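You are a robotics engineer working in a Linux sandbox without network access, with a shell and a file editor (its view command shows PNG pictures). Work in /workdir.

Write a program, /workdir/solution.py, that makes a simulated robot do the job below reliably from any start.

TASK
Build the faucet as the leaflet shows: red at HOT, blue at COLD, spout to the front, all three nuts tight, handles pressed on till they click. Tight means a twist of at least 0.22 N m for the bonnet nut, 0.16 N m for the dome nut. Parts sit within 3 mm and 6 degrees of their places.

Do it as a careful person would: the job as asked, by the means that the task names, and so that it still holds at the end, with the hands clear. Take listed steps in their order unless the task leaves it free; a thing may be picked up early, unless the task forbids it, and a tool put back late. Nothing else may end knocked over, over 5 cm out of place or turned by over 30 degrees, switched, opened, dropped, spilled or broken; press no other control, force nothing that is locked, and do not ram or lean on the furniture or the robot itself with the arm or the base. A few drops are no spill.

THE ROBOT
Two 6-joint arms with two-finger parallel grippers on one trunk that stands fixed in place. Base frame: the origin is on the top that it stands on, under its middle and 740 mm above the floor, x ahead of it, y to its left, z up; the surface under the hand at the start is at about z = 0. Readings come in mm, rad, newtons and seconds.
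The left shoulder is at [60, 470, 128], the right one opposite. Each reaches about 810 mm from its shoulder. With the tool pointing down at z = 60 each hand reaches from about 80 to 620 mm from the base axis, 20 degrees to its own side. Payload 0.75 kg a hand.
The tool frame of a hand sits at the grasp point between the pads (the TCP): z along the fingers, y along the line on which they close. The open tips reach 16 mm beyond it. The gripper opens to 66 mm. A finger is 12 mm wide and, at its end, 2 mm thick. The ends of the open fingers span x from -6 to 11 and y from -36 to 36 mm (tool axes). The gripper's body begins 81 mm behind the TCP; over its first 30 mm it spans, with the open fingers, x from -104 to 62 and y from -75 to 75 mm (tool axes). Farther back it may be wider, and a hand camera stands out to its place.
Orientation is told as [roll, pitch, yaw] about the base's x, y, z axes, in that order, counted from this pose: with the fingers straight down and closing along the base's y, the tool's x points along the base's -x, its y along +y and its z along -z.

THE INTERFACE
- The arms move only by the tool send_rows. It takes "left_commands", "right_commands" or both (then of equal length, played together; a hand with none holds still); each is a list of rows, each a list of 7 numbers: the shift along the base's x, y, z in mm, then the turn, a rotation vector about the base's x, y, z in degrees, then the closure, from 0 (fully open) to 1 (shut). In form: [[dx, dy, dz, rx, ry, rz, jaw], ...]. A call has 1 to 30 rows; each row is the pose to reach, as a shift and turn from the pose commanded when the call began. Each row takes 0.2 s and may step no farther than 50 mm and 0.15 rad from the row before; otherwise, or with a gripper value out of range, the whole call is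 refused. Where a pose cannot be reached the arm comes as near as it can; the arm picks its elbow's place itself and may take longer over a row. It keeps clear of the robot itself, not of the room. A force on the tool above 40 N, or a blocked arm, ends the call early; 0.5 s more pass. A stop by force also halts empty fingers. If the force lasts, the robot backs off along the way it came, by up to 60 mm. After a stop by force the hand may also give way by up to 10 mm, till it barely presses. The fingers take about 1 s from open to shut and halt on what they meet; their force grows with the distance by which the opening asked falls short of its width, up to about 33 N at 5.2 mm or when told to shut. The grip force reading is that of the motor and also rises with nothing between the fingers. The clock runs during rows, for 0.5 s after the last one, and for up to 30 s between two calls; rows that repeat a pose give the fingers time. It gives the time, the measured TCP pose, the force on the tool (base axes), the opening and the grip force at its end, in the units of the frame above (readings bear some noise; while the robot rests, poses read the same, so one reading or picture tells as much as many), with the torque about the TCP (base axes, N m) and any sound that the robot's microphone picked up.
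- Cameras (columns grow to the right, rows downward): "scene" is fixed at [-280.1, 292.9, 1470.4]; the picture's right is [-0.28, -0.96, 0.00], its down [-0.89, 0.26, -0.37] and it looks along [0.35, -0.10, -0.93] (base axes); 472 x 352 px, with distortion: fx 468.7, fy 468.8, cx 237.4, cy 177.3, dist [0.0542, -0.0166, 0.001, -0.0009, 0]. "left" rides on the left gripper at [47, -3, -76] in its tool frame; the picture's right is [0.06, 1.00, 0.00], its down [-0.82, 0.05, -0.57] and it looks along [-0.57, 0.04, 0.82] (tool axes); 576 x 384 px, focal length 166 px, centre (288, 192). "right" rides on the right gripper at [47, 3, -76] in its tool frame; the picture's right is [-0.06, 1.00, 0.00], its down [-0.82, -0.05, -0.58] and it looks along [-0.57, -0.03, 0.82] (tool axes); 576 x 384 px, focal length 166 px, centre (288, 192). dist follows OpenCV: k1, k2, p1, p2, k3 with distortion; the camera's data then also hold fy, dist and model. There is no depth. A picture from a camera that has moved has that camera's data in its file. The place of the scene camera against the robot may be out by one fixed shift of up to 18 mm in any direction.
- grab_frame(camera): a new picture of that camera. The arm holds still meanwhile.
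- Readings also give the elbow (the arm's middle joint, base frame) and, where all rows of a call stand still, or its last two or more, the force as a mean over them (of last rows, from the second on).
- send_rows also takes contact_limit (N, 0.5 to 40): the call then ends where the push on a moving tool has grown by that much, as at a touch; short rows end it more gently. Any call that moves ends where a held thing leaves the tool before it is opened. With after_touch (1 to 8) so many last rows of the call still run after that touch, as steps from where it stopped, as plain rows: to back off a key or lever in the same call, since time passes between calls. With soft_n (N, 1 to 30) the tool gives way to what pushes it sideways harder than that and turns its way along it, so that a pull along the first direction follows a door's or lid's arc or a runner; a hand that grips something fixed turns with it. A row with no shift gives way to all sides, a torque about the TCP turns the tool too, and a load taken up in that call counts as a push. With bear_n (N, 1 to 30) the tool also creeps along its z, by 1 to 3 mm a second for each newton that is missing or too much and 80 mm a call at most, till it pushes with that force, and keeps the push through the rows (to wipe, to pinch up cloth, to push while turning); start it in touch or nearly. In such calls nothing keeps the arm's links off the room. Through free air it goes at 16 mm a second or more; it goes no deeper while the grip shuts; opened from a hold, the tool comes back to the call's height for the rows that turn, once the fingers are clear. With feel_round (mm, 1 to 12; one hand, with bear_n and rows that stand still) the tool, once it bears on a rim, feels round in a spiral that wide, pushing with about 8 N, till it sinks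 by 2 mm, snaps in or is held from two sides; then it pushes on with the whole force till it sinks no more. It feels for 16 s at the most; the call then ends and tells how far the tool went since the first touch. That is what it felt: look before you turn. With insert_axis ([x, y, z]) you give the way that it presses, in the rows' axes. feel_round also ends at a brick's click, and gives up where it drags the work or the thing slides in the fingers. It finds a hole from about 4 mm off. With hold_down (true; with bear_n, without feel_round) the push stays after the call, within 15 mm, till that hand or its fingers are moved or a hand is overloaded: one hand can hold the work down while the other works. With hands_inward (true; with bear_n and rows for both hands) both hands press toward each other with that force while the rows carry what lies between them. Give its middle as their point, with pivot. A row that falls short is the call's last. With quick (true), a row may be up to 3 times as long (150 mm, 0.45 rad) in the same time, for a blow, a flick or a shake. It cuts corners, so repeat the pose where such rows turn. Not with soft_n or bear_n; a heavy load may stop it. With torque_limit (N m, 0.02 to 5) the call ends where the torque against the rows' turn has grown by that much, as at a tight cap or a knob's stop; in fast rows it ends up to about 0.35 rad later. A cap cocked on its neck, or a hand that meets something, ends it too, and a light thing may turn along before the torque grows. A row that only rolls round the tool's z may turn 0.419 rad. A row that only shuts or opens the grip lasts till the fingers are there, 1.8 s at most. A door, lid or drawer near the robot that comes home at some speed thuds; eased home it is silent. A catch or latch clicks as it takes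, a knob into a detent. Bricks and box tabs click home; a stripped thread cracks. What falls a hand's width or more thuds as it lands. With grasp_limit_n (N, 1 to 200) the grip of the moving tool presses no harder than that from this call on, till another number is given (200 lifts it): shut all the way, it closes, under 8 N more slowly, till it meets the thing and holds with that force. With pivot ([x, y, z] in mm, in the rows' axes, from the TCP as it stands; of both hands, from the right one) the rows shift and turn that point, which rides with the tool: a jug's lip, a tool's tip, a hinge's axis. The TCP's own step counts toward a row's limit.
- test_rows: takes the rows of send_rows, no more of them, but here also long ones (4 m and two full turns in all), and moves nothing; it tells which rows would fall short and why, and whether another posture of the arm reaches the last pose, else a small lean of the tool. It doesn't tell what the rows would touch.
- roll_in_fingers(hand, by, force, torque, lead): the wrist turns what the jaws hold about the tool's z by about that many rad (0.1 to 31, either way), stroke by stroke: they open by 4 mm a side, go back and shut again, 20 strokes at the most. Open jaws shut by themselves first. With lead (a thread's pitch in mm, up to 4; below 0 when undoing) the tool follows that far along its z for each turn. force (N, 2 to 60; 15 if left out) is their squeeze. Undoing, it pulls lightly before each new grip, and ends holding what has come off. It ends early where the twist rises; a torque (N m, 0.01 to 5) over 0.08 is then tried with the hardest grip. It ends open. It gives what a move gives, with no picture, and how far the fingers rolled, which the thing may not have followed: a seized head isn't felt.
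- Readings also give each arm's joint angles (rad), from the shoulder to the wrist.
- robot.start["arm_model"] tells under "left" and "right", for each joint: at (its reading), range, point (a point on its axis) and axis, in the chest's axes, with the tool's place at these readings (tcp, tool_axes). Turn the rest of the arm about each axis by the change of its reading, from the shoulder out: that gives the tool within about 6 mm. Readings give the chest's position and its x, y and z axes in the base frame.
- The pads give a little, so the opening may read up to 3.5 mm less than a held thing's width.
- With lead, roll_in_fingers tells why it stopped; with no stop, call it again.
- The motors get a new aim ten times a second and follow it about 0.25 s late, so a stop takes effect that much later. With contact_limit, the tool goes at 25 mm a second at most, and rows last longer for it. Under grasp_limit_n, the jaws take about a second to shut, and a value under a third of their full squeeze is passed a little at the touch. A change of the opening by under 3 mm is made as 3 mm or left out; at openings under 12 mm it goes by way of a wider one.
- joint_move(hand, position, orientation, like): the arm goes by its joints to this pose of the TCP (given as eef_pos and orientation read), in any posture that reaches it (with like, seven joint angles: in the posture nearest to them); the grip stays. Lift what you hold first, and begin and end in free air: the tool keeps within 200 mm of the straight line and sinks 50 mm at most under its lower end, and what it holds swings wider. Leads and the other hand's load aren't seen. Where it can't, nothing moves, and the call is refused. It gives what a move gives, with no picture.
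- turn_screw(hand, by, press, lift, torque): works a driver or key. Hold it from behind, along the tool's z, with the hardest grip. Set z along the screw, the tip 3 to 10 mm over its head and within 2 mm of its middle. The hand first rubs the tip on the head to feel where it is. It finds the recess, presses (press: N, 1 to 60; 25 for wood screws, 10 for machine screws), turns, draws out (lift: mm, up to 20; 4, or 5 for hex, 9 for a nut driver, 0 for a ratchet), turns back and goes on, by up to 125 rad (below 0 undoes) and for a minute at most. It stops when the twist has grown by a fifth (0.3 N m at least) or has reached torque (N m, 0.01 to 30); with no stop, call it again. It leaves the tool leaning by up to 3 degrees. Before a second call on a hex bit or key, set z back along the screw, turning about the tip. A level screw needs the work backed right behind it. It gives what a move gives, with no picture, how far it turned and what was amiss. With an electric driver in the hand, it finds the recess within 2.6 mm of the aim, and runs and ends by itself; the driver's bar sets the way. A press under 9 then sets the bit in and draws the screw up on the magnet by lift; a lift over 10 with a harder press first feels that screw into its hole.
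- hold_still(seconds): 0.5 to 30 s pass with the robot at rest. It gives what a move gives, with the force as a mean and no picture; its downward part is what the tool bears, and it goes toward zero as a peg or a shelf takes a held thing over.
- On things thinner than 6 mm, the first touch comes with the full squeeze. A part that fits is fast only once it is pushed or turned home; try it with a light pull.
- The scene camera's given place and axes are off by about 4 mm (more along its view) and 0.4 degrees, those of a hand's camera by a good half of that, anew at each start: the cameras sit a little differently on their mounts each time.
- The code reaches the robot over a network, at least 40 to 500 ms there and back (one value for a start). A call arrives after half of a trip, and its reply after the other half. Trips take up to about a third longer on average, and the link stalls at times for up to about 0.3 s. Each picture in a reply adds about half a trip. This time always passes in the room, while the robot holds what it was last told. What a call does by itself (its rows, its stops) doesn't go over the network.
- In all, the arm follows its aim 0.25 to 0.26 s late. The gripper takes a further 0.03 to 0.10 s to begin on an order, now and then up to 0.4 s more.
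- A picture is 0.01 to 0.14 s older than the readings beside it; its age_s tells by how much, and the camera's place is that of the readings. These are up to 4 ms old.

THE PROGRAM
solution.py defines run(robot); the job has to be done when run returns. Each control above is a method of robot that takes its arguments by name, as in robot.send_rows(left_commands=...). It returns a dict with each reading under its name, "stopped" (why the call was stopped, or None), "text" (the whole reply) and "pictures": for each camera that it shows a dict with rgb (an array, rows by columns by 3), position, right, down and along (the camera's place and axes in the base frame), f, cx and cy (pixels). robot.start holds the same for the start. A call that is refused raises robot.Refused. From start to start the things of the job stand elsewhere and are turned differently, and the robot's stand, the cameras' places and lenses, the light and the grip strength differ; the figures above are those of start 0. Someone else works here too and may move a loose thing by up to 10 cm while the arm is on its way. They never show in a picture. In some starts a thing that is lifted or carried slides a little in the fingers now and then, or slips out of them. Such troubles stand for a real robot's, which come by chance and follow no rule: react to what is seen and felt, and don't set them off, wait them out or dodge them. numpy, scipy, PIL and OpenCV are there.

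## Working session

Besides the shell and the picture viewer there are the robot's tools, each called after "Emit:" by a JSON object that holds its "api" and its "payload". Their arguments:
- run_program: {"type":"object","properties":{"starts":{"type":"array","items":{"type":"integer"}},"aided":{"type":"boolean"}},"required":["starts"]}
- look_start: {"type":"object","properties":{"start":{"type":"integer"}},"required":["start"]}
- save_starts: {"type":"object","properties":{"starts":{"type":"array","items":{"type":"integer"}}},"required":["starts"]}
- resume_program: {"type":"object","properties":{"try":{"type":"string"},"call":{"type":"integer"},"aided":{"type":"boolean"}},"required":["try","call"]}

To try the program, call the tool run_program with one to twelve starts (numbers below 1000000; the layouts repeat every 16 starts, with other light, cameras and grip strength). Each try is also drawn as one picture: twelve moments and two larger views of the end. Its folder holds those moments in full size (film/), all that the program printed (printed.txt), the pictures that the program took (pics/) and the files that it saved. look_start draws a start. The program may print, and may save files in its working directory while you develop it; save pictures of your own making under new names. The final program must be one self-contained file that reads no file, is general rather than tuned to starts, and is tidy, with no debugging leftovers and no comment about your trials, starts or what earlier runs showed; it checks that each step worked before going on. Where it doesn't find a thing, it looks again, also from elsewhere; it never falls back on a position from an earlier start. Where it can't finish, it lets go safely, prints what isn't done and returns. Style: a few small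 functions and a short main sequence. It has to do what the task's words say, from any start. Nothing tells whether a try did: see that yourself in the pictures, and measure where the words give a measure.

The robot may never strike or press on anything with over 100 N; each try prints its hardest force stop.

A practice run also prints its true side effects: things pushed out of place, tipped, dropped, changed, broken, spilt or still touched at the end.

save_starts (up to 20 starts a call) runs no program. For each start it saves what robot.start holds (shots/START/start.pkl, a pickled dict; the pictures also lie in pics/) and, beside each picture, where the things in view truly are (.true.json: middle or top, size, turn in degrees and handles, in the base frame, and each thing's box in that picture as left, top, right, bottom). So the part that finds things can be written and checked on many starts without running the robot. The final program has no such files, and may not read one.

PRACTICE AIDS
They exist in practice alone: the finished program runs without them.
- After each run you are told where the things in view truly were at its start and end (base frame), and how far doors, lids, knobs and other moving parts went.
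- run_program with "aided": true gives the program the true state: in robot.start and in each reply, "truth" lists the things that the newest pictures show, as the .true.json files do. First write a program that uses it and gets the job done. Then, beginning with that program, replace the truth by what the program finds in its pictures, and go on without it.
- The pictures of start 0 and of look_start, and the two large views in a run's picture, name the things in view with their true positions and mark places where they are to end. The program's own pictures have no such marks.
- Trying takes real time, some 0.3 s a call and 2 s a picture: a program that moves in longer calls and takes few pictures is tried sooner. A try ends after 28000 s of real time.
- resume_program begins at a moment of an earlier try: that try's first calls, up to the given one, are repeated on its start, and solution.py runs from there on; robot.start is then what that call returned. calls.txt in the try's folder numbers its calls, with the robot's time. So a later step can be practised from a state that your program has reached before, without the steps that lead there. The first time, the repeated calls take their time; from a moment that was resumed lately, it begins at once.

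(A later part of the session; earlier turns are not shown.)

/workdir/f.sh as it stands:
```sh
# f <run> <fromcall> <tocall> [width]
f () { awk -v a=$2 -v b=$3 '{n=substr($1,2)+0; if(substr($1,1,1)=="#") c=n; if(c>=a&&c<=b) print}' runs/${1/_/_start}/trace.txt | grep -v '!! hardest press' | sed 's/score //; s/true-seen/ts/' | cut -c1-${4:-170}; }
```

Emit:
{"api": "run_program", "payload": {"starts": [96,112,111,127,98,114,110,97,100,105,103,107], "aided": true}}

```text
start 96: the program ran to its end; ended at 1423 s after 721 calls; force stops 0; side effects: none; picture: runs/025_start96/film.png
truly, at the start (base frame, mm): faucet base middle [120.0, 200.0, 63.0], turned 90.0 degrees; hot cartridge middle [197.0, 444.0, 24.0], turned 103.0 degrees; bell cover middle [280.0, 123.0, 14.0], turned 150.0 degrees; cold cartridge middle [267.0, 229.0, 24.0], turned -117.0 degrees; bell cover middle [363.0, 165.0, 14.0], turned -69.0 degrees; bearing ring middle [230.0, 490.0, 22.0], turned -102.0 degrees; swivel spout middle [338.0, 621.0, 16.0], turned -175.0 degrees; bonnet nut middle [144.0, -8.0, 8.0], turned -96.0 degrees; hot handle middle [449.0, -138.0, 13.0], turned -71.0 degrees; bonnet nut middle [337.0, -152.0, 8.0], turned -121.0 degrees; cold handle middle [355.0, -31.0, 13.0], turned -9.0 degrees; dome nut middle [534.0, -36.0, 11.0], turned -76.0 degrees; slotted lid middle [409.0, -513.0, 13.0], turned -88.0 degrees; mesh lid middle [409.0, -423.0, 13.0], turned -87.0 degrees; small-parts cup middle [389.0, -330.0, 50.0], turned -92.0 degrees; carrier frame middle [259.0, -550.0, 18.0], turned -90.0 degrees
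truly, at the end (base frame, mm): faucet base middle [118.0, 203.0, 63.0], turned 90.0 degrees; bell cover middle [117.0, 305.0, 74.0], turned 60.0 degrees; bell cover middle [117.0, 102.0, 74.0], turned 142.0 degrees; bearing ring middle [117.0, 203.0, 68.0], turned -17.0 degrees; swivel spout middle [209.0, 203.0, 113.0], turned 90.0 degrees; hot handle middle [118.0, 101.0, 105.0], turned 89.0 degrees; cold handle middle [118.0, 305.0, 105.0], turned -89.0 degrees; dome nut middle [118.0, 203.0, 125.0], turned 120.0 degrees; small-parts cup middle [389.0, -330.0, 50.0], turned -92.0 degrees; cutlery cup middle [249.0, -330.0, 50.0], turned -88.0 degrees; mesh lid middle [409.0, -423.0, 13.0], turned -87.0 degrees; faucet parts board middle [325.0, 505.0, 25.0], turned -102.0 degrees; slotted lid middle [409.0, -513.0, 13.0], turned -88.0 degrees; carrier frame middle [259.0, -550.0, 18.0], turned -90.0 degrees; cutlery cup middle [389.0, -232.0, 50.0], turned -93.0 degrees; cutlery cup middle [249.0, -232.0, 50.0], turned -89.0 degrees
Mishap with the spout: the arm is out of step with its orders
The faucet is built.

start 112: the program ran to its end; ended at 1427 s after 736 calls; force stops 1, the hardest at 42 N; side effects: none; picture: runs/025_start112/film.png
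truly, at the start (base frame, mm): faucet base middle [120.0, 200.0, 63.0], turned 90.0 degrees; hot cartridge middle [197.0, 444.0, 24.0], turned 103.0 degrees; bell cover middle [280.0, 123.0, 14.0], turned 150.0 degrees; cold cartridge middle [267.0, 229.0, 24.0], turned -117.0 degrees; bell cover middle [363.0, 165.0, 14.0], turned -69.0 degrees; bearing ring middle [230.0, 490.0, 22.0], turned -102.0 degrees; swivel spout middle [338.0, 621.0, 16.0], turned -175.0 degrees; bonnet nut middle [144.0, -8.0, 8.0], turned -96.0 degrees; hot handle middle [449.0, -138.0, 13.0], turned -71.0 degrees; bonnet nut middle [337.0, -152.0, 8.0], turned -121.0 degrees; cold handle middle [355.0, -31.0, 13.0], turned -9.0 degrees; dome nut middle [534.0, -36.0, 11.0], turned -76.0 degrees; slotted lid middle [409.0, -513.0, 13.0], turned -88.0 degrees; mesh lid middle [409.0, -423.0, 13.0], turned -87.0 degrees; small-parts cup middle [389.0, -330.0, 50.0], turned -92.0 degrees; carrier frame middle [259.0, -550.0, 18.0], turned -90.0 degrees
truly, at the end (base frame, mm): faucet base middle [108.0, 213.0, 63.0], turned 88.0 degrees; bell cover middle [111.0, 314.0, 74.0], turned 58.0 degrees; cold cartridge middle [111.0, 314.0, 84.0], turned -180.0 degrees; bell cover middle [104.0, 111.0, 74.0], turned 139.0 degrees; swivel spout middle [200.0, 210.0, 113.0], turned 88.0 degrees; hot handle middle [104.0, 111.0, 105.0], turned 178.0 degrees; cold handle middle [355.0, -31.0, 13.0], turned -9.0 degrees; dome nut middle [108.0, 213.0, 125.0], turned 174.0 degrees; small-parts cup middle [389.0, -330.0, 50.0], turned -92.0 degrees; cutlery cup middle [249.0, -330.0, 50.0], turned -88.0 degrees; mesh lid middle [409.0, -423.0, 13.0], turned -87.0 degrees; faucet parts board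 middle [325.0, 505.0, 25.0], turned -102.0 degrees; slotted lid middle [409.0, -513.0, 13.0], turned -88.0 degrees; carrier frame middle [259.0, -550.0, 18.0], turned -90.0 degrees; cutlery cup middle [389.0, -232.0, 50.0], turned -93.0 degrees; cutlery cup middle [249.0, -232.0, 50.0], turned -89.0 degrees
Stopped: the hot handle does not go home. Not done: hot handle, cold handle.

start 111: the program ran to its end; ended at 1611 s after 773 calls; force stops 0; side effects: none; picture: runs/025_start111/film.png
truly, at the start (base frame, mm): faucet base middle [222.0, 56.0, 63.0], turned -179.0 degrees; hot cartridge middle [348.0, 210.0, 24.0], turned 17.0 degrees; bell cover middle [431.0, 147.0, 14.0], turned -153.0 degrees; cold cartridge middle [210.0, 485.0, 36.0], turned -12.0 degrees; bell cover middle [79.0, -88.0, 14.0], turned -142.0 degrees; bearing ring middle [254.0, 390.0, 22.0], turned -90.0 degrees; swivel spout middle [326.0, 580.0, 16.0], turned -161.0 degrees; bonnet nut middle [237.0, -48.0, 8.0], turned 165.0 degrees; hot handle middle [458.0, -185.0, 13.0], turned -75.0 degrees; bonnet nut middle [243.0, -196.0, 8.0], turned -97.0 degrees; cold handle middle [370.0, -66.0, 13.0], turned -45.0 degrees; dome nut middle [550.0, -135.0, 11.0], turned -61.0 degrees; small-parts cup middle [389.0, -380.0, 50.0], turned -92.0 degrees; mesh lid middle [409.0, -473.0, 13.0], turned -87.0 degrees; slotted lid middle [409.0, -563.0, 13.0], turned -88.0 degrees; cutlery cup middle [249.0, -380.0, 50.0], turned -88.0 degrees
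truly, at the end (base frame, mm): faucet base middle [221.0, 56.0, 63.0], turned -176.0 degrees; bell cover middle [322.0, 63.0, 74.0], turned -30.0 degrees; cold cartridge middle [120.0, 49.0, 84.0], turned -23.0 degrees; bell cover middle [120.0, 49.0, 74.0], turned -139.0 degrees; bearing ring middle [221.0, 55.0, 68.0], turned -21.0 degrees; swivel spout middle [217.0, 148.0, 113.0], turned -177.0 degrees; hot handle middle [323.0, 62.0, 105.0], turned 93.0 degrees; cold handle middle [120.0, 49.0, 105.0], turned -86.0 degrees; dome nut middle [221.0, 56.0, 125.0], turned 16.0 degrees; small-parts cup middle [389.0, -380.0, 50.0], turned -92.0 degrees; cutlery cup middle [249.0, -380.0, 50.0], turned -88.0 degrees; faucet parts board middle [344.0, 425.0, 25.0], turned -90.0 degrees; mesh lid middle [409.0, -473.0, 13.0], turned -87.0 degrees; cutlery cup middle [389.0, -282.0, 50.0], turned -93.0 degrees; cutlery cup middle [249.0, -282.0, 50.0], turned -89.0 degrees; slotted lid middle [409.0, -563.0, 13.0], turned -88.0 degrees
Mishap with the spout: the arm is out of step with its orders
The faucet is built.

start 127: the program ran to its end; ended at 1412 s after 735 calls; force stops 0; side effects: none; picture: runs/025_start127/film.png
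truly, at the start (base frame, mm): faucet base middle [222.0, 56.0, 63.0], turned -179.0 degrees; hot cartridge middle [348.0, 210.0, 24.0], turned 17.0 degrees; bell cover middle [431.0, 147.0, 14.0], turned -153.0 degrees; cold cartridge middle [210.0, 485.0, 36.0], turned -12.0 degrees; bell cover middle [79.0, -88.0, 14.0], turned -142.0 degrees; bearing ring middle [254.0, 390.0, 22.0], turned -90.0 degrees; swivel spout middle [326.0, 580.0, 16.0], turned -161.0 degrees; bonnet nut middle [237.0, -48.0, 8.0], turned 165.0 degrees; hot handle middle [458.0, -185.0, 13.0], turned -75.0 degrees; bonnet nut middle [243.0, -196.0, 8.0], turned -97.0 degrees; cold handle middle [370.0, -66.0, 13.0], turned -45.0 degrees; dome nut middle [550.0, -135.0, 11.0], turned -61.0 degrees; small-parts cup middle [389.0, -380.0, 50.0], turned -92.0 degrees; mesh lid middle [409.0, -473.0, 13.0], turned -87.0 degrees; slotted lid middle [409.0, -563.0, 13.0], turned -88.0 degrees; cutlery cup middle [249.0, -380.0, 50.0], turned -88.0 degrees
truly, at the end (base frame, mm): faucet base middle [223.0, 53.0, 63.0], turned -178.0 degrees; bell cover middle [324.0, 57.0, 74.0], turned -29.0 degrees; cold cartridge middle [122.0, 49.0, 84.0], turned -25.0 degrees; bell cover middle [121.0, 49.0, 74.0], turned -142.0 degrees; bearing ring middle [223.0, 53.0, 68.0], turned -13.0 degrees; swivel spout middle [218.0, 145.0, 113.0], turned -177.0 degrees; hot handle middle [324.0, 57.0, 105.0], turned 2.0 degrees; cold handle middle [122.0, 49.0, 105.0], turned -87.0 degrees; dome nut middle [223.0, 53.0, 125.0], turned -25.0 degrees; small-parts cup middle [389.0, -380.0, 50.0], turned -92.0 degrees; cutlery cup middle [249.0, -380.0, 50.0], turned -88.0 degrees; faucet parts board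 middle [344.0, 425.0, 25.0], turned -90.0 degrees; mesh lid middle [409.0, -473.0, 13.0], turned -87.0 degrees; cutlery cup middle [389.0, -282.0, 50.0], turned -93.0 degrees; cutlery cup middle [249.0, -282.0, 50.0], turned -89.0 degrees; slotted lid middle [409.0, -563.0, 13.0], turned -88.0 degrees
The faucet is built.

start 98: the program ran to its end; ended at 1378 s after 706 calls; force stops 0; side effects: none; picture: runs/025_start98/film.png
truly, at the start (base frame, mm): faucet base middle [113.0, 257.0, 63.0], turned 5.0 degrees; hot cartridge middle [204.0, 410.0, 36.0], turned 32.0 degrees; bell cover middle [270.0, 87.0, 14.0], turned 142.0 degrees; cold cartridge middle [481.0, 107.0, 24.0], turned 55.0 degrees; bell cover middle [171.0, 122.0, 14.0], turned 149.0 degrees; bearing ring middle [253.0, 403.0, 22.0], turned -96.0 degrees; swivel spout middle [339.0, 366.0, 39.0], turned 8.0 degrees; bonnet nut middle [338.0, -38.0, 8.0], turned 94.0 degrees; hot handle middle [451.0, -159.0, 13.0], turned -70.0 degrees; bonnet nut middle [136.0, -145.0, 8.0], turned 35.0 degrees; cold handle middle [428.0, -22.0, 13.0], turned -55.0 degrees; dome nut middle [543.0, -69.0, 11.0], turned -81.0 degrees; small-parts cup middle [389.0, -380.0, 50.0], turned -92.0 degrees; mesh lid middle [409.0, -473.0, 13.0], turned -87.0 degrees; slotted lid middle [409.0, -563.0, 13.0], turned -88.0 degrees; cutlery cup middle [249.0, -380.0, 50.0], turned -88.0 degrees
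truly, at the end (base frame, mm): faucet base middle [113.0, 260.0, 63.0], turned 4.0 degrees; bell cover middle [215.0, 267.0, 74.0], turned -1.0 degrees; bell cover middle [13.0, 254.0, 74.0], turned 168.0 degrees; bearing ring middle [113.0, 261.0, 68.0], turned 166.0 degrees; swivel spout middle [117.0, 169.0, 113.0], turned 3.0 degrees; hot handle middle [12.0, 254.0, 105.0], turned 94.0 degrees; cold handle middle [215.0, 266.0, 105.0], turned 93.0 degrees; dome nut middle [113.0, 260.0, 125.0], turned -110.0 degrees; small-parts cup middle [389.0, -380.0, 50.0], turned -92.0 degrees; cutlery cup middle [249.0, -380.0, 50.0], turned -88.0 degrees; faucet parts board middle [343.0, 430.0, 25.0], turned -96.0 degrees; mesh lid middle [409.0, -473.0, 13.0], turned -87.0 degrees; cutlery cup middle [389.0, -282.0, 50.0], turned -93.0 degrees; cutlery cup middle [249.0, -282.0, 50.0], turned -89.0 degrees; slotted lid middle [409.0, -563.0, 13.0], turned -88.0 degrees; carrier frame middle [259.0, -600.0, 18.0], turned -90.0 degrees
The faucet is built.

start 114: the program ran to its end; ended at 1383 s after 711 calls; force stops 0; side effects: none; picture: runs/025_start114/film.png
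truly, at the start (base frame, mm): faucet base middle [113.0, 257.0, 63.0], turned 5.0 degrees; hot cartridge middle [204.0, 410.0, 36.0], turned 32.0 degrees; bell cover middle [270.0, 87.0, 14.0], turned 142.0 degrees; cold cartridge middle [481.0, 107.0, 24.0], turned 55.0 degrees; bell cover middle [171.0, 122.0, 14.0], turned 149.0 degrees; bearing ring middle [253.0, 403.0, 22.0], turned -96.0 degrees; swivel spout middle [339.0, 366.0, 39.0], turned 8.0 degrees; bonnet nut middle [338.0, -38.0, 8.0], turned 94.0 degrees; hot handle middle [451.0, -159.0, 13.0], turned -70.0 degrees; bonnet nut middle [136.0, -145.0, 8.0], turned 35.0 degrees; cold handle middle [428.0, -22.0, 13.0], turned -55.0 degrees; dome nut middle [543.0, -69.0, 11.0], turned -81.0 degrees; small-parts cup middle [389.0, -380.0, 50.0], turned -92.0 degrees; mesh lid middle [409.0, -473.0, 13.0], turned -87.0 degrees; slotted lid middle [409.0, -563.0, 13.0], turned -88.0 degrees; cutlery cup middle [249.0, -380.0, 50.0], turned -88.0 degrees
truly, at the end (base frame, mm): faucet base middle [112.0, 262.0, 63.0], turned 3.0 degrees; bell cover middle [215.0, 267.0, 74.0], turned -2.0 degrees; bell cover middle [12.0, 257.0, 74.0], turned 3.0 degrees; bearing ring middle [112.0, 263.0, 68.0], turned 164.0 degrees; swivel spout middle [116.0, 171.0, 113.0], turned 2.0 degrees; hot handle middle [11.0, 257.0, 105.0], turned 93.0 degrees; cold handle middle [214.0, 268.0, 105.0], turned 93.0 degrees; dome nut middle [112.0, 262.0, 125.0], turned -109.0 degrees; small-parts cup middle [389.0, -380.0, 50.0], turned -92.0 degrees; cutlery cup middle [249.0, -380.0, 50.0], turned -88.0 degrees; faucet parts board middle [344.0, 430.0, 25.0], turned -96.0 degrees; mesh lid middle [409.0, -473.0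, 13.0], turned -87.0 degrees; cutlery cup middle [389.0, -282.0, 50.0], turned -93.0 degrees; cutlery cup middle [249.0, -282.0, 50.0], turned -89.0 degrees; slotted lid middle [409.0, -563.0, 13.0], turned -88.0 degrees; carrier frame middle [259.0, -600.0, 18.0], turned -90.0 degrees
Mishap with the bell cover: it is no longer where it was
The faucet is built.

start 110: the program ran to its end; ended at 1539 s after 772 calls; force stops 0; side effects: none; picture: runs/025_start110/film.png
truly, at the start (base frame, mm): faucet base middle [274.0, 179.0, 63.0], turned 97.0 degrees; hot cartridge middle [403.0, 135.0, 24.0], turned 82.0 degrees; bell cover middle [503.0, -188.0, 14.0], turned 121.0 degrees; cold cartridge middle [491.0, 420.0, 16.0], turned -82.0 degrees; bell cover middle [406.0, 53.0, 14.0], turned -23.0 degrees; bearing ring middle [236.0, 405.0, 22.0], turned -86.0 degrees; swivel spout middle [330.0, 486.0, 57.0], turned -86.0 degrees; bonnet nut middle [233.0, -94.0, 8.0], turned -68.0 degrees; hot handle middle [360.0, -178.0, 13.0], turned -74.0 degrees; bonnet nut middle [220.0, -206.0, 8.0], turned 40.0 degrees; cold handle middle [362.0, -61.0, 13.0], turned -9.0 degrees; dome nut middle [501.0, -77.0, 11.0], turned -88.0 degrees; small-parts cup middle [389.0, -380.0, 50.0], turned -92.0 degrees; mesh lid middle [409.0, -473.0, 13.0], turned -87.0 degrees; slotted lid middle [409.0, -563.0, 13.0], turned -88.0 degrees; cutlery cup middle [249.0, -380.0, 50.0], turned -88.0 degrees
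truly, at the end (base frame, mm): faucet base middle [267.0, 181.0, 63.0], turned 97.0 degrees; bell cover middle [254.0, 281.0, 74.0], turned 8.0 degrees; bell cover middle [279.0, 80.0, 74.0], turned 28.0 degrees; bearing ring middle [266.0, 181.0, 68.0], turned -127.0 degrees; swivel spout middle [358.0, 192.0, 113.0], turned 97.0 degrees; hot handle middle [280.0, 81.0, 105.0], turned 6.0 degrees; cold handle middle [254.0, 282.0, 105.0], turned -82.0 degrees; dome nut middle [267.0, 181.0, 125.0], turned -120.0 degrees; small-parts cup middle [389.0, -380.0, 50.0], turned -92.0 degrees; cutlery cup middle [249.0, -380.0, 50.0], turned -88.0 degrees; faucet parts board middle [322.0, 445.0, 25.0], turned -86.0 degrees; mesh lid middle [409.0, -473.0, 13.0], turned -87.0 degrees; cutlery cup middle [389.0, -282.0, 50.0], turned -93.0 degrees; cutlery cup middle [249.0, -282.0, 50.0], turned -89.0 degrees; slotted lid middle [409.0, -563.0, 13.0], turned -88.0 degrees; carrier frame middle [259.0, -600.0, 18.0], turned -90.0 degrees
Mishap with the bell cover: it is no longer where it was
The faucet is built.

start 97: the program ran to its end; ended at 1377 s after 767 calls; force stops 0; side effects: none; picture: runs/025_start97/film.png
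truly, at the start (base frame, mm): faucet base middle [352.0, 167.0, 63.0], turned -91.0 degrees; hot cartridge middle [255.0, 241.0, 24.0], turned 83.0 degrees; bell cover middle [242.0, 2.0, 14.0], turned 92.0 degrees; cold cartridge middle [444.0, 239.0, 24.0], turned -21.0 degrees; bell cover middle [140.0, 77.0, 14.0], turned 10.0 degrees; bearing ring middle [257.0, 459.0, 22.0], turned -105.0 degrees; swivel spout middle [373.0, 505.0, 57.0], turned -105.0 degrees; bonnet nut middle [148.0, -31.0, 8.0], turned -44.0 degrees; hot handle middle [483.0, -163.0, 13.0], turned -54.0 degrees; bonnet nut middle [221.0, -146.0, 8.0], turned -113.0 degrees; cold handle middle [328.0, -91.0, 13.0], turned -2.0 degrees; dome nut middle [478.0, -29.0, 11.0], turned -105.0 degrees; small-parts cup middle [389.0, -380.0, 50.0], turned -92.0 degrees; mesh lid middle [409.0, -473.0, 13.0], turned -87.0 degrees; slotted lid middle [409.0, -563.0, 13.0], turned -88.0 degrees; cutlery cup middle [249.0, -380.0, 50.0], turned -88.0 degrees
truly, at the end (base frame, mm): faucet base middle [347.0, 169.0, 63.0], turned -90.0 degrees; bell cover middle [346.0, 67.0, 74.0], turned -29.0 degrees; bell cover middle [346.0, 271.0, 74.0], turned -32.0 degrees; bearing ring middle [348.0, 169.0, 68.0], turned 132.0 degrees; swivel spout middle [255.0, 170.0, 113.0], turned -91.0 degrees; hot handle middle [347.0, 271.0, 105.0], turned -90.0 degrees; cold handle middle [346.0, 67.0, 105.0], turned -90.0 degrees; dome nut middle [347.0, 169.0, 125.0], turned 159.0 degrees; small-parts cup middle [389.0, -380.0, 50.0], turned -92.0 degrees; cutlery cup middle [249.0, -380.0, 50.0], turned -88.0 degrees; faucet parts board middle [352.0, 469.0, 25.0], turned -105.0 degrees; mesh lid middle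 [409.0, -473.0, 13.0], turned -87.0 degrees; cutlery cup middle [389.0, -282.0, 50.0], turned -93.0 degrees; cutlery cup middle [249.0, -282.0, 50.0], turned -89.0 degrees; slotted lid middle [409.0, -563.0, 13.0], turned -88.0 degrees; carrier frame middle [259.0, -600.0, 18.0], turned -90.0 degrees
Mishap with the bonnet nut: it is no longer where it was
Mishap with the bell cover: stopped in row 6 (left hand): the held thing left the tool; the commanded pose is now the measured one
The faucet is built.

start 100: the program ran to its end; ended at 1612 s after 698 calls; force stops 0; side effects: none; picture: runs/025_start100/film.png
truly, at the start (base frame, mm): faucet base middle [330.0, 147.0, 63.0], turned -96.0 degrees; hot cartridge middle [170.0, 150.0, 24.0], turned -38.0 degrees; bell cover middle [457.0, 190.0, 14.0], turned -5.0 degrees; cold cartridge middle [338.0, 313.0, 9.0], turned -109.0 degrees; bell cover middle [190.0, 13.0, 14.0], turned -44.0 degrees; bearing ring middle [273.0, 372.0, 22.0], turned -75.0 degrees; swivel spout middle [350.0, 470.0, 57.0], turned -75.0 degrees; bonnet nut middle [319.0, -42.0, 8.0], turned -94.0 degrees; hot handle middle [294.0, -157.0, 13.0], turned -76.0 degrees; bonnet nut middle [196.0, -77.0, 8.0], turned -60.0 degrees; cold handle middle [455.0, -56.0, 13.0], turned -111.0 degrees; dome nut middle [488.0, -141.0, 11.0], turned -117.0 degrees; small-parts cup middle [389.0, -380.0, 50.0], turned -92.0 degrees; mesh lid middle [409.0, -473.0, 13.0], turned -87.0 degrees; slotted lid middle [409.0, -563.0, 13.0], turned -88.0 degrees; cutlery cup middle [249.0, -380.0, 50.0], turned -88.0 degrees
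truly, at the end (base frame, mm): faucet base middle [326.0, 149.0, 63.0], turned -96.0 degrees; bell cover middle [336.0, 251.0, 74.0], turned -41.0 degrees; bell cover middle [317.0, 47.0, 74.0], turned 41.0 degrees; bearing ring middle [326.0, 149.0, 68.0], turned -82.0 degrees; swivel spout middle [235.0, 159.0, 113.0], turned -96.0 degrees; hot handle middle [336.0, 250.0, 105.0], turned -96.0 degrees; cold handle middle [316.0, 47.0, 105.0], turned -96.0 degrees; dome nut middle [326.0, 149.0, 125.0], turned 162.0 degrees; small-parts cup middle [389.0, -380.0, 50.0], turned -92.0 degrees; cutlery cup middle [249.0, -380.0, 50.0], turned -88.0 degrees; faucet parts board middle [351.0, 429.0, 25.0], turned -75.0 degrees; mesh lid middle [409.0, -473.0, 13.0], turned -87.0 degrees; cutlery cup middle [389.0, -282.0, 50.0], turned -93.0 degrees; cutlery cup middle [249.0, -282.0, 50.0], turned -89.0 degrees; slotted lid middle [409.0, -563.0, 13.0], turned -88.0 degrees; carrier frame middle [259.0, -600.0, 18.0], turned -90.0 degrees
The faucet is built.

start 105: the program ran to its end; ended at 1607 s after 768 calls; force stops 0; side effects: none; picture: runs/025_start105/film.png
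truly, at the start (base frame, mm): faucet base middle [396.0, 156.0, 63.0], turned -90.0 degrees; hot cartridge middle [170.0, 259.0, 24.0], turned -16.0 degrees; bell cover middle [248.0, 126.0, 14.0], turned 74.0 degrees; cold cartridge middle [306.0, 300.0, 9.0], turned -53.0 degrees; bell cover middle [138.0, 87.0, 14.0], turned 77.0 degrees; bearing ring middle [247.0, 386.0, 22.0], turned -88.0 degrees; swivel spout middle [344.0, 464.0, 57.0], turned -88.0 degrees; bonnet nut middle [285.0, 39.0, 8.0], turned -173.0 degrees; hot handle middle [418.0, -160.0, 13.0], turned -84.0 degrees; bonnet nut middle [224.0, -112.0, 8.0], turned 22.0 degrees; cold handle middle [335.0, -90.0, 13.0], turned -12.0 degrees; dome nut middle [588.0, -73.0, 11.0], turned -105.0 degrees; small-parts cup middle [389.0, -380.0, 50.0], turned -92.0 degrees; mesh lid middle [409.0, -473.0, 13.0], turned -87.0 degrees; slotted lid middle [409.0, -563.0, 13.0], turned -88.0 degrees; cutlery cup middle [249.0, -380.0, 50.0], turned -88.0 degrees
truly, at the end (base frame, mm): faucet base middle [389.0, 157.0, 63.0], turned -90.0 degrees; bell cover middle [388.0, 259.0, 74.0], turned 179.0 degrees; bell cover middle [388.0, 56.0, 74.0], turned 150.0 degrees; bearing ring middle [390.0, 158.0, 68.0], turned -88.0 degrees; swivel spout middle [297.0, 159.0, 113.0], turned -91.0 degrees; hot handle middle [389.0, 259.0, 105.0], turned -90.0 degrees; cold handle middle [389.0, 56.0, 105.0], turned 0.0 degrees; dome nut middle [389.0, 157.0, 125.0], turned -129.0 degrees; small-parts cup middle [389.0, -380.0, 50.0], turned -92.0 degrees; cutlery cup middle [249.0, -380.0, 50.0], turned -88.0 degrees; faucet parts board middle [336.0, 424.0, 25.0], turned -88.0 degrees; cutlery cup middle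 [389.0, -282.0, 50.0], turned -93.0 degrees; mesh lid middle [409.0, -473.0, 13.0], turned -87.0 degrees; cutlery cup middle [249.0, -282.0, 50.0], turned -89.0 degrees; slotted lid middle [409.0, -563.0, 13.0], turned -88.0 degrees; carrier frame middle [259.0, -600.0, 18.0], turned -90.0 degrees
The faucet is built.

start 103: the program ran to its end; ended at 1596 s after 753 calls; force stops 0; side effects: none; picture: runs/025_start103/film.png
truly, at the start (base frame, mm): faucet base middle [340.0, 119.0, 63.0], turned 96.0 degrees; hot cartridge middle [343.0, 510.0, 24.0], turned 21.0 degrees; bell cover middle [463.0, 8.0, 14.0], turned -2.0 degrees; cold cartridge middle [420.0, 353.0, 36.0], turned -153.0 degrees; bell cover middle [220.0, 45.0, 14.0], turned -107.0 degrees; bearing ring middle [226.0, 366.0, 22.0], turned -91.0 degrees; swivel spout middle [327.0, 439.0, 57.0], turned -91.0 degrees; bonnet nut middle [151.0, -8.0, 8.0], turned -99.0 degrees; hot handle middle [349.0, -213.0, 13.0], turned -104.0 degrees; bonnet nut middle [160.0, -86.0, 8.0], turned 32.0 degrees; cold handle middle [433.0, -144.0, 13.0], turned 0.0 degrees; dome nut middle [514.0, -186.0, 11.0], turned -94.0 degrees; small-parts cup middle [389.0, -430.0, 50.0], turned -92.0 degrees; mesh lid middle [409.0, -523.0, 13.0], turned -87.0 degrees; cutlery cup middle [389.0, -332.0, 50.0], turned -93.0 degrees; cutlery cup middle [249.0, -430.0, 50.0], turned -88.0 degrees
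truly, at the end (base frame, mm): faucet base middle [326.0, 126.0, 63.0], turned 95.0 degrees; bell cover middle [316.0, 228.0, 74.0], turned -40.0 degrees; bell cover middle [335.0, 25.0, 74.0], turned 141.0 degrees; bearing ring middle [325.0, 126.0, 68.0], turned 52.0 degrees; swivel spout middle [417.0, 133.0, 113.0], turned 94.0 degrees; hot handle middle [335.0, 24.0, 105.0], turned 5.0 degrees; cold handle middle [316.0, 227.0, 105.0], turned 93.0 degrees; dome nut middle [326.0, 126.0, 125.0], turned -30.0 degrees; small-parts cup middle [389.0, -430.0, 50.0], turned -92.0 degrees; cutlery cup middle [249.0, -430.0, 50.0], turned -88.0 degrees; cutlery cup middle [389.0, -332.0, 50.0], turned -93.0 degrees; faucet parts board middle [316.0, 399.0, 25.0], turned -91.0 degrees; cutlery cup middle [249.0, -332.0, 50.0], turned -89.0 degrees; mesh lid middle [409.0, -523.0, 13.0], turned -87.0 degrees; slotted lid middle [409.0, -613.0, 13.0], turned -88.0 degrees; carrier frame middle [259.0, -650.0, 18.0], turned -90.0 degrees
The faucet is built.

start 107: the program ran to its end; ended at 1527 s after 700 calls; force stops 0; side effects: none; picture: runs/025_start107/film.png
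truly, at the start (base frame, mm): faucet base middle [382.0, 212.0, 63.0], turned -91.0 degrees; hot cartridge middle [470.0, 190.0, 24.0], turned -101.0 degrees; bell cover middle [254.0, 55.0, 14.0], turned 88.0 degrees; cold cartridge middle [216.0, 297.0, 24.0], turned -44.0 degrees; bell cover middle [145.0, 239.0, 14.0], turned 90.0 degrees; bearing ring middle [243.0, 449.0, 22.0], turned -98.0 degrees; swivel spout middle [352.0, 510.0, 57.0], turned -98.0 degrees; bonnet nut middle [138.0, 42.0, 8.0], turned -115.0 degrees; hot handle middle [351.0, -130.0, 13.0], turned -79.0 degrees; bonnet nut middle [185.0, -90.0, 8.0], turned -77.0 degrees; cold handle middle [393.0, -21.0, 13.0], turned -26.0 degrees; dome nut middle [477.0, -101.0, 11.0], turned -82.0 degrees; slotted lid middle [409.0, -513.0, 13.0], turned -88.0 degrees; mesh lid middle [409.0, -423.0, 13.0], turned -87.0 degrees; small-parts cup middle [389.0, -330.0, 50.0], turned -92.0 degrees; carrier frame middle [259.0, -550.0, 18.0], turned -90.0 degrees
truly, at the end (base frame, mm): faucet base middle [377.0, 212.0, 63.0], turned -92.0 degrees; bell cover middle [372.0, 111.0, 74.0], turned -34.0 degrees; bell cover middle [380.0, 313.0, 74.0], turned 87.0 degrees; bearing ring middle [377.0, 213.0, 68.0], turned -53.0 degrees; swivel spout middle [285.0, 215.0, 113.0], turned -92.0 degrees; hot handle middle [380.0, 313.0, 105.0], turned -92.0 degrees; cold handle middle [373.0, 110.0, 105.0], turned 89.0 degrees; dome nut middle [377.0, 212.0, 125.0], turned 5.0 degrees; small-parts cup middle [389.0, -330.0, 50.0], turned -92.0 degrees; faucet parts board middle [337.0, 472.0, 25.0], turned -98.0 degrees; cutlery cup middle [249.0, -330.0, 50.0], turned -88.0 degrees; mesh lid middle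 [409.0, -423.0, 13.0], turned -87.0 degrees; slotted lid middle [409.0, -513.0, 13.0], turned -88.0 degrees; cutlery cup middle [389.0, -232.0, 50.0], turned -93.0 degrees; carrier frame middle [259.0, -550.0, 18.0], turned -90.0 degrees; cutlery cup middle [249.0, -232.0, 50.0], turned -89.0 degrees
Mishap with the dome nut: it is no longer where it was
The faucet is built.
```

```bash
cd /workdir && . ./f.sh; grep -n 'move: hot handle' runs/025_start112/trace.txt; n=$(grep 'move: hot handle' runs/025_start112/trace.txt | head -1 | cut -d' ' -f1 | tr -d '#'); f 025_112 $n 800 200
```

```text
351:#635 move: hot handle right cost 10.0 at [ 448.1 -137.9   22.3] to [103.5 112.6  92.1] tilts 15 15 cpu 195
#635 base: base [108.2 214.1   0.1] tilt 0 yaw 87.3 0.82/0.88 ts [ -0.2  -1.1 -19.6] foot 0 tilt 0 yaw 88
#635 inspect: dome nut [108.3 214.  114.4] tilt 0 yaw -2.7 0.77/0.96 ts [-0.3 -1.  -0.3] foot 114 tilt 0 yaw 174

#635 move: hot handle right cost 10.0 at [ 448.1 -137.9   22.3] to [103.5 112.6  92.1] tilts 15 15 cpu 195
#638 loose: hot handle [ 447.8 -140.1    0.2] tilt 0 yaw -71.5 0.86/0.90 ts [ 1.2  2.1 -0.2] foot 0 tilt 0 yaw -71
#640 loose: hot handle [ 448.5 -140.1    0.2] tilt 0 yaw -71.8 0.84/0.95 ts [ 0.5  2.1 -0.2] foot 0 tilt 0 yaw -71
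#645 shut: [ 449.1 -137.9   21.3] miss [-0.6 -0.2 -1.3] F [-1.5 -0.5  3.6] Tz 0.00 q6 -0.35 gap 26.6
#647 held: hot handle [ 448.6 -139.    35.4] tilt 0 yaw -72.0 0.84/0.96 hand [-2.5  0.1 21.1] ts [ 0.5  2.1 -0.4] foot 34 tilt 1 yaw -71
#649 base: base [109.2 212.4   0.7] tilt 0 yaw 87.6 0.76/0.86 ts [ -1.2   0.6 -20.2] foot 0 tilt 0 yaw 88
#649 held: hot handle [100.1 114.2 123. ] tilt 1 yaw 177.5 0.87/0.93 hand [-2.7 -0.1 21.8] ts [-1.1  0.6 -2. ] foot 121 tilt 1 yaw 178
#649 offset: [-4.9  3.3 30.3]
#653 base: base [109.3 212.3   0.9] tilt 0 yaw 87.6 0.75/0.89 ts [ -1.3   0.7 -20.4] foot 0 tilt 0 yaw 88
#653 held: hot handle [103.9 110.8 114.1] tilt 0 yaw 177.5 0.87/0.92 hand [-2.7 -0.1 21.9] ts [-0.9  1.1 -1.1] foot 111 tilt 1 yaw 178
#653 offset: [-1.3  0.1 21.2]
#655 base: base [109.2 212.3   0.8] tilt 0 yaw 87.7 0.75/0.85 ts [ -1.2   0.7 -20.3] foot 0 tilt 0 yaw 88
#655 held: hot handle [103.8 110.9 114.8] tilt 0 yaw 177.6 0.87/0.92 hand [-2.6 -0.1 21.9] ts [-0.8  1.1 -1.8] foot 112 tilt 2 yaw 178
#655 offset: [-1.2  0.1 22. ]
#657 base: base [109.1 212.3   0.9] tilt 0 yaw 87.7 0.76/0.87 ts [ -1.1   0.7 -20.4] foot 0 tilt 0 yaw 88
#657 held: hot handle [103.7 110.8 115.3] tilt 0 yaw 177.5 0.88/0.92 hand [-2.6 -0.1 21.9] ts [-0.8  1.2 -1.3] foot 112 tilt 2 yaw 178
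#657 offset: [-1.2  0.1 22.4]
#658 lower: [107.3 108.3 131.4] miss [ 0.1 -0.2 -0.3] F [ 2.7 16.6  1.1] Tz 0.02 q6 2.24 gap 26.3
#659 lower: [108.  107.8 124.7] miss [ 0.8 -0.8 -4. ] F [0.2 2.7 1.7] Tz -0.01 q6 2.24 gap 26.3
#660 lower: [107.9 107.6 117. ] miss [ 0.8 -0.9 -8.7] F [ 1.1 -0.5  2.8] Tz -0.01 q6 2.24 gap 26.3
#661 lower: [107.8 107.7 124. ] miss [ 0.7 -0.9  1.3] F [ 1.5 15.3  0.8] Tz 0.06 q6 2.24 gap 26.3
#662 lower: [107.8 108.  117.2] miss [ 0.7 -0.5 -1.5] F [1.1 3.8 7.4] Tz -0.01 q6 2.24 gap 26.3
#663  !! heard: snap
#663 lower: [108.1 107.7 115.6] miss [ 1.  -0.8  0.9] F [ 1.1  2.8 11.7] Tz 0.08 q6 2.23 gap 26.3
#664 base: base [109.1 212.2   1.1] tilt 0 yaw 87.7 0.72/0.91 ts [ -1.1   0.8 -20.6] foot 0 tilt 0 yaw 88
#664 held: hot handle [104.9 110.1  93.9] tilt 0 yaw 177.3 0.88/0.92 hand [-2.6 -0.2 21.9] ts [-0.9  1.  -1.9] foot 91 tilt 2 yaw 178
#664 offset: [-0.2 -0.6  0.7]
#670 base: base [108.6 213.7   0.9] tilt 0 yaw 87.5 0.76/0.96 ts [ -0.6  -0.7 -20.4] foot 0 tilt 0 yaw 88
#670 inspect: hot handle [103.7 112.6  94.7] tilt 1 yaw -2.9 0.83/0.88 ts [ 0.5 -1.8 -2.7] foot 92 tilt 0 yaw 178
#674 press: [104.8 109.9 141.1] miss [0.  0.1 0.3] F [0.4 1.3 2.1] Tz -0.04 q6 -0.13 gap 5.5
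#675 press: [103.7 109.3 137.4] miss [-1.  -0.5 -0.3] F [ 1.7 -1.6  1.9] Tz -0.03 q6 -0.14 gap 5.5
#676 press: [105.4 110.5 134.9] miss [0.6 0.7 0.1] F [-0.7 -1.1  2.7] Tz -0.03 q6 -0.13 gap 5.5
#677 press: [105.3 110.2 133.9] miss [0.6 0.4 2.1] F [0.2 1.  9.4] Tz 0.01 q6 -0.13 gap 5.5
#678 press: [105.3 110.2 133.9] miss [0.6 0.4 5.1] F [ 1.3  2.2 15.6] Tz -0.03 q6 -0.13 gap 5.5
#679 press: [105.3 110.3 133.8] miss [0.6 0.5 8.1] F [ 0.9  4.4 18.7] Tz -0.04 q6 -0.13 gap 5.5
#680 press: [105.3 110.3 133.8] miss [ 0.5  0.5 11.1] F [-0.8  7.1 24. ] Tz -0.01 q6 -0.13 gap 5.5
#681 press: [105.3 110.2 133.8] miss [ 0.5  0.5 12.6] F [-0.1  8.6 28.1] Tz -0.03 q6 -0.14 gap 5.5
#682 press: [105.3 110.3 133.8] miss [ 0.5  0.5 14.1] F [ 0.1  9.4 29.7] Tz -0.05 q6 -0.14 gap 5.5
#683 press: [105.3 110.4 133.8] miss [ 0.5  0.6 15.6] F [-0.4 10.3 34.2] Tz -0.04 q6 -0.13 gap 5.5
#684 press: [105.3 110.3 133.9] miss [ 0.5  0.6 17.1] F [-1.2 11.5 37.7] Tz -0.05 q6 -0.13 gap 5.5
#687 base: base [108.6 213.8   0.3] tilt 0 yaw 87.4 0.77/0.96 ts [ -0.6  -0.8 -19.8] foot 0 tilt 0 yaw 88
#687 inspect: hot handle [103.7 112.7  95. ] tilt 1 yaw -3.2 0.82/0.89 ts [ 0.4 -1.8 -3. ] foot 92 tilt 0 yaw 178
#690 press: [103.3 109.3 140.1] miss [-1.4 -0.6 -0.9] F [-0.1 -1.2  1. ] Tz -0.01 q6 -0.14 gap 4.4
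#691 press: [105.  110.5 137.9] miss [ 0.4  0.6 -0.1] F [ 0.  -1.4  2.2] Tz -0.02 q6 -0.14 gap 4.4
#692 press: [105.  110.6 135.5] miss [0.4 0.6 0.4] F [ 0.  -0.5  2.3] Tz -0.01 q6 -0.13 gap 4.4
#693 press: [105.  110.3 133.8] miss [0.4 0.3 1.8] F [1.3 1.3 8.6] Tz -0.04 q6 -0.13 gap 4.4
#694 press: [105.  110.3 133.9] miss [0.4 0.3 4.9] F [ 1.1  2.8 14.3] Tz -0.06 q6 -0.14 gap 4.4
#695 press: [105.  110.4 133.8] miss [0.4 0.4 7.8] F [ 0.   4.4 18.3] Tz -0.06 q6 -0.14 gap 4.4
#696 press: [105.  110.4 133.8] miss [ 0.4  0.4 10.8] F [-0.2  7.3 24.3] Tz -0.05 q6 -0.14 gap 4.4
#697 press: [105.  110.4 133.8] miss [ 0.4  0.5 12.3] F [ 1.5  7.2 27.8] Tz -0.06 q6 -0.14 gap 4.4
#698 press: [105.  110.4 133.8] miss [ 0.4  0.4 13.8] F [-0.5  8.7 31.7] Tz -0.07 q6 -0.14 gap 4.4
#699 press: [105.  110.4 133.8] miss [ 0.4  0.4 15.3] F [-0.2 10.8 34.3] Tz -0.07 q6 -0.14 gap 4.4
#700  !! stopped in row 2 (left hand): the force on the tool passed its limit at 42 N (the readings are from after the stop); the commanded pose is now the measured one
#700 press: [105.1 110.5 134. ] miss [0. 0. 0.] F [-0.3 -0.2  2.5] Tz 0.04 q6 -0.14 gap 4.4
#703 base: base [108.3 213.9  -0. ] tilt 0 yaw 87.3 0.76/0.96 ts [ -0.3  -0.9 -19.5] foot 0 tilt 0 yaw 88
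#703 inspect: hot handle [103.3 112.8  94.9] tilt 1 yaw -3.0 0.83/0.89 ts [ 0.8 -1.9 -2.9] foot 92 tilt 0 yaw 178
#706 press: [104.1 110.1 141.6] miss [-0.1  0.1  0.8] F [-0.1  1.   2.4] Tz -0.02 q6 -0.14 gap 4.4
#707 press: [104.3 109.5 139.8] miss [ 0.1 -0.5  2. ] F [-0.1  1.2  2.9] Tz -0.02 q6 -0.14 gap 4.4
#708 press: [104.3 109.6 135.7] miss [ 0.1 -0.5  0.8] F [ 0.6 -1.3  2.6] Tz 0.00 q6 -0.14 gap 4.4
#709 press: [104.2 109.7 134. ] miss [ 0.  -0.4  2.1] F [0.1 0.3 8.2] Tz -0.04 q6 -0.14 gap 4.4
#710 press: [104.2 109.6 133.9] miss [ 0.  -0.4  5.1] F [ 0.8  1.  14.4] Tz -0.05 q6 -0.13 gap 4.4
#711 press: [104.2 109.7 133.9] miss [ 0.  -0.3  8. ] F [-0.6  4.7 18.4] Tz -0.03 q6 -0.14 gap 4.4
#712 press: [104.2 109.8 133.9] miss [-0.  -0.2 11. ] F [-0.8  5.5 23.8] Tz -0.05 q6 -0.14 gap 4.4
#713 press: [104.2 109.8 133.9] miss [-0.  -0.3 14. ] F [-1.1  9.1 29.5] Tz -0.07 q6 -0.14 gap 4.4
#714 press: [104.2 109.8 133.9] miss [-0.  -0.3 15.6] F [-0.5  9.2 31.9] Tz -0.08 q6 -0.14 gap 4.4
#715 press: [104.2 109.8 133.9] miss [-0.  -0.3 17.1] F [-1.2  9.3 35.3] Tz -0.09 q6 -0.14 gap 4.4
#716 press: [104.2 109.7 133.9] miss [-0.  -0.3 18.6] F [-2.2 11.1 37.2] Tz -0.02 q6 -0.14 gap 4.4
#719 base: base [108.6 213.7   0.1] tilt 0 yaw 87.4 0.75/0.96 ts [ -0.6  -0.7 -19.6] foot 0 tilt 0 yaw 88
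#719 inspect: hot handle [103.6 112.5  94.8] tilt 1 yaw -2.9 0.85/0.88 ts [ 0.5 -1.6 -2.8] foot 92 tilt 0 yaw 178
#724 press: [105.4 109.3 142.1] miss [ 0.8 -0.4  1.3] F [-0.5 -0.1  2.2] Tz -0.06 q6 -0.14 gap 5.9
#725 press: [103.3 109.3 140.5] miss [-1.2 -0.4  2.7] F [ 0.  -0.9  2.1] Tz -0.01 q6 -0.15 gap 5.9
#726 press: [105.3 109.9 135.5] miss [0.8 0.1 0.7] F [ 0.1 -0.9  2.7] Tz -0.03 q6 -0.13 gap 5.9
#727 press: [105.3 109.7 133.9] miss [ 0.7 -0.1  2.1] F [0.6 1.  8.8] Tz -0.05 q6 -0.14 gap 5.9
#728 press: [105.3 109.6 133.9] miss [ 0.7 -0.2  5.1] F [ 0.6  0.9 12.4] Tz -0.05 q6 -0.14 gap 5.9
#729 press: [105.3 109.8 133.8] miss [ 0.7 -0.   8. ] F [ 0.3  4.8 19.8] Tz -0.01 q6 -0.14 gap 5.9
#730 press: [105.3 109.7 133.8] miss [ 0.7 -0.  11. ] F [-0.7  8.1 26. ] Tz -0.06 q6 -0.14 gap 5.9
#731 press: [105.3 109.8 133.8] miss [ 0.7 -0.  12.5] F [ 0.2  8.7 30.4] Tz -0.06 q6 -0.14 gap 5.9
#732 press: [105.3 109.8 133.8] miss [ 0.7 -0.  14. ] F [-1.5  9.7 32.6] Tz -0.07 q6 -0.14 gap 5.9
#733 press: [105.3 109.8 133.8] miss [ 0.7 -0.  15.5] F [-0.2 12.9 35.6] Tz -0.05 q6 -0.14 gap 5.9
#734 press: [105.3 109.7 133.8] miss [ 0.7 -0.  17.1] F [-1.2 13.  38.1] Tz -0.02 q6 -0.14 gap 5.9
peak MB 273 cpu 203
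```

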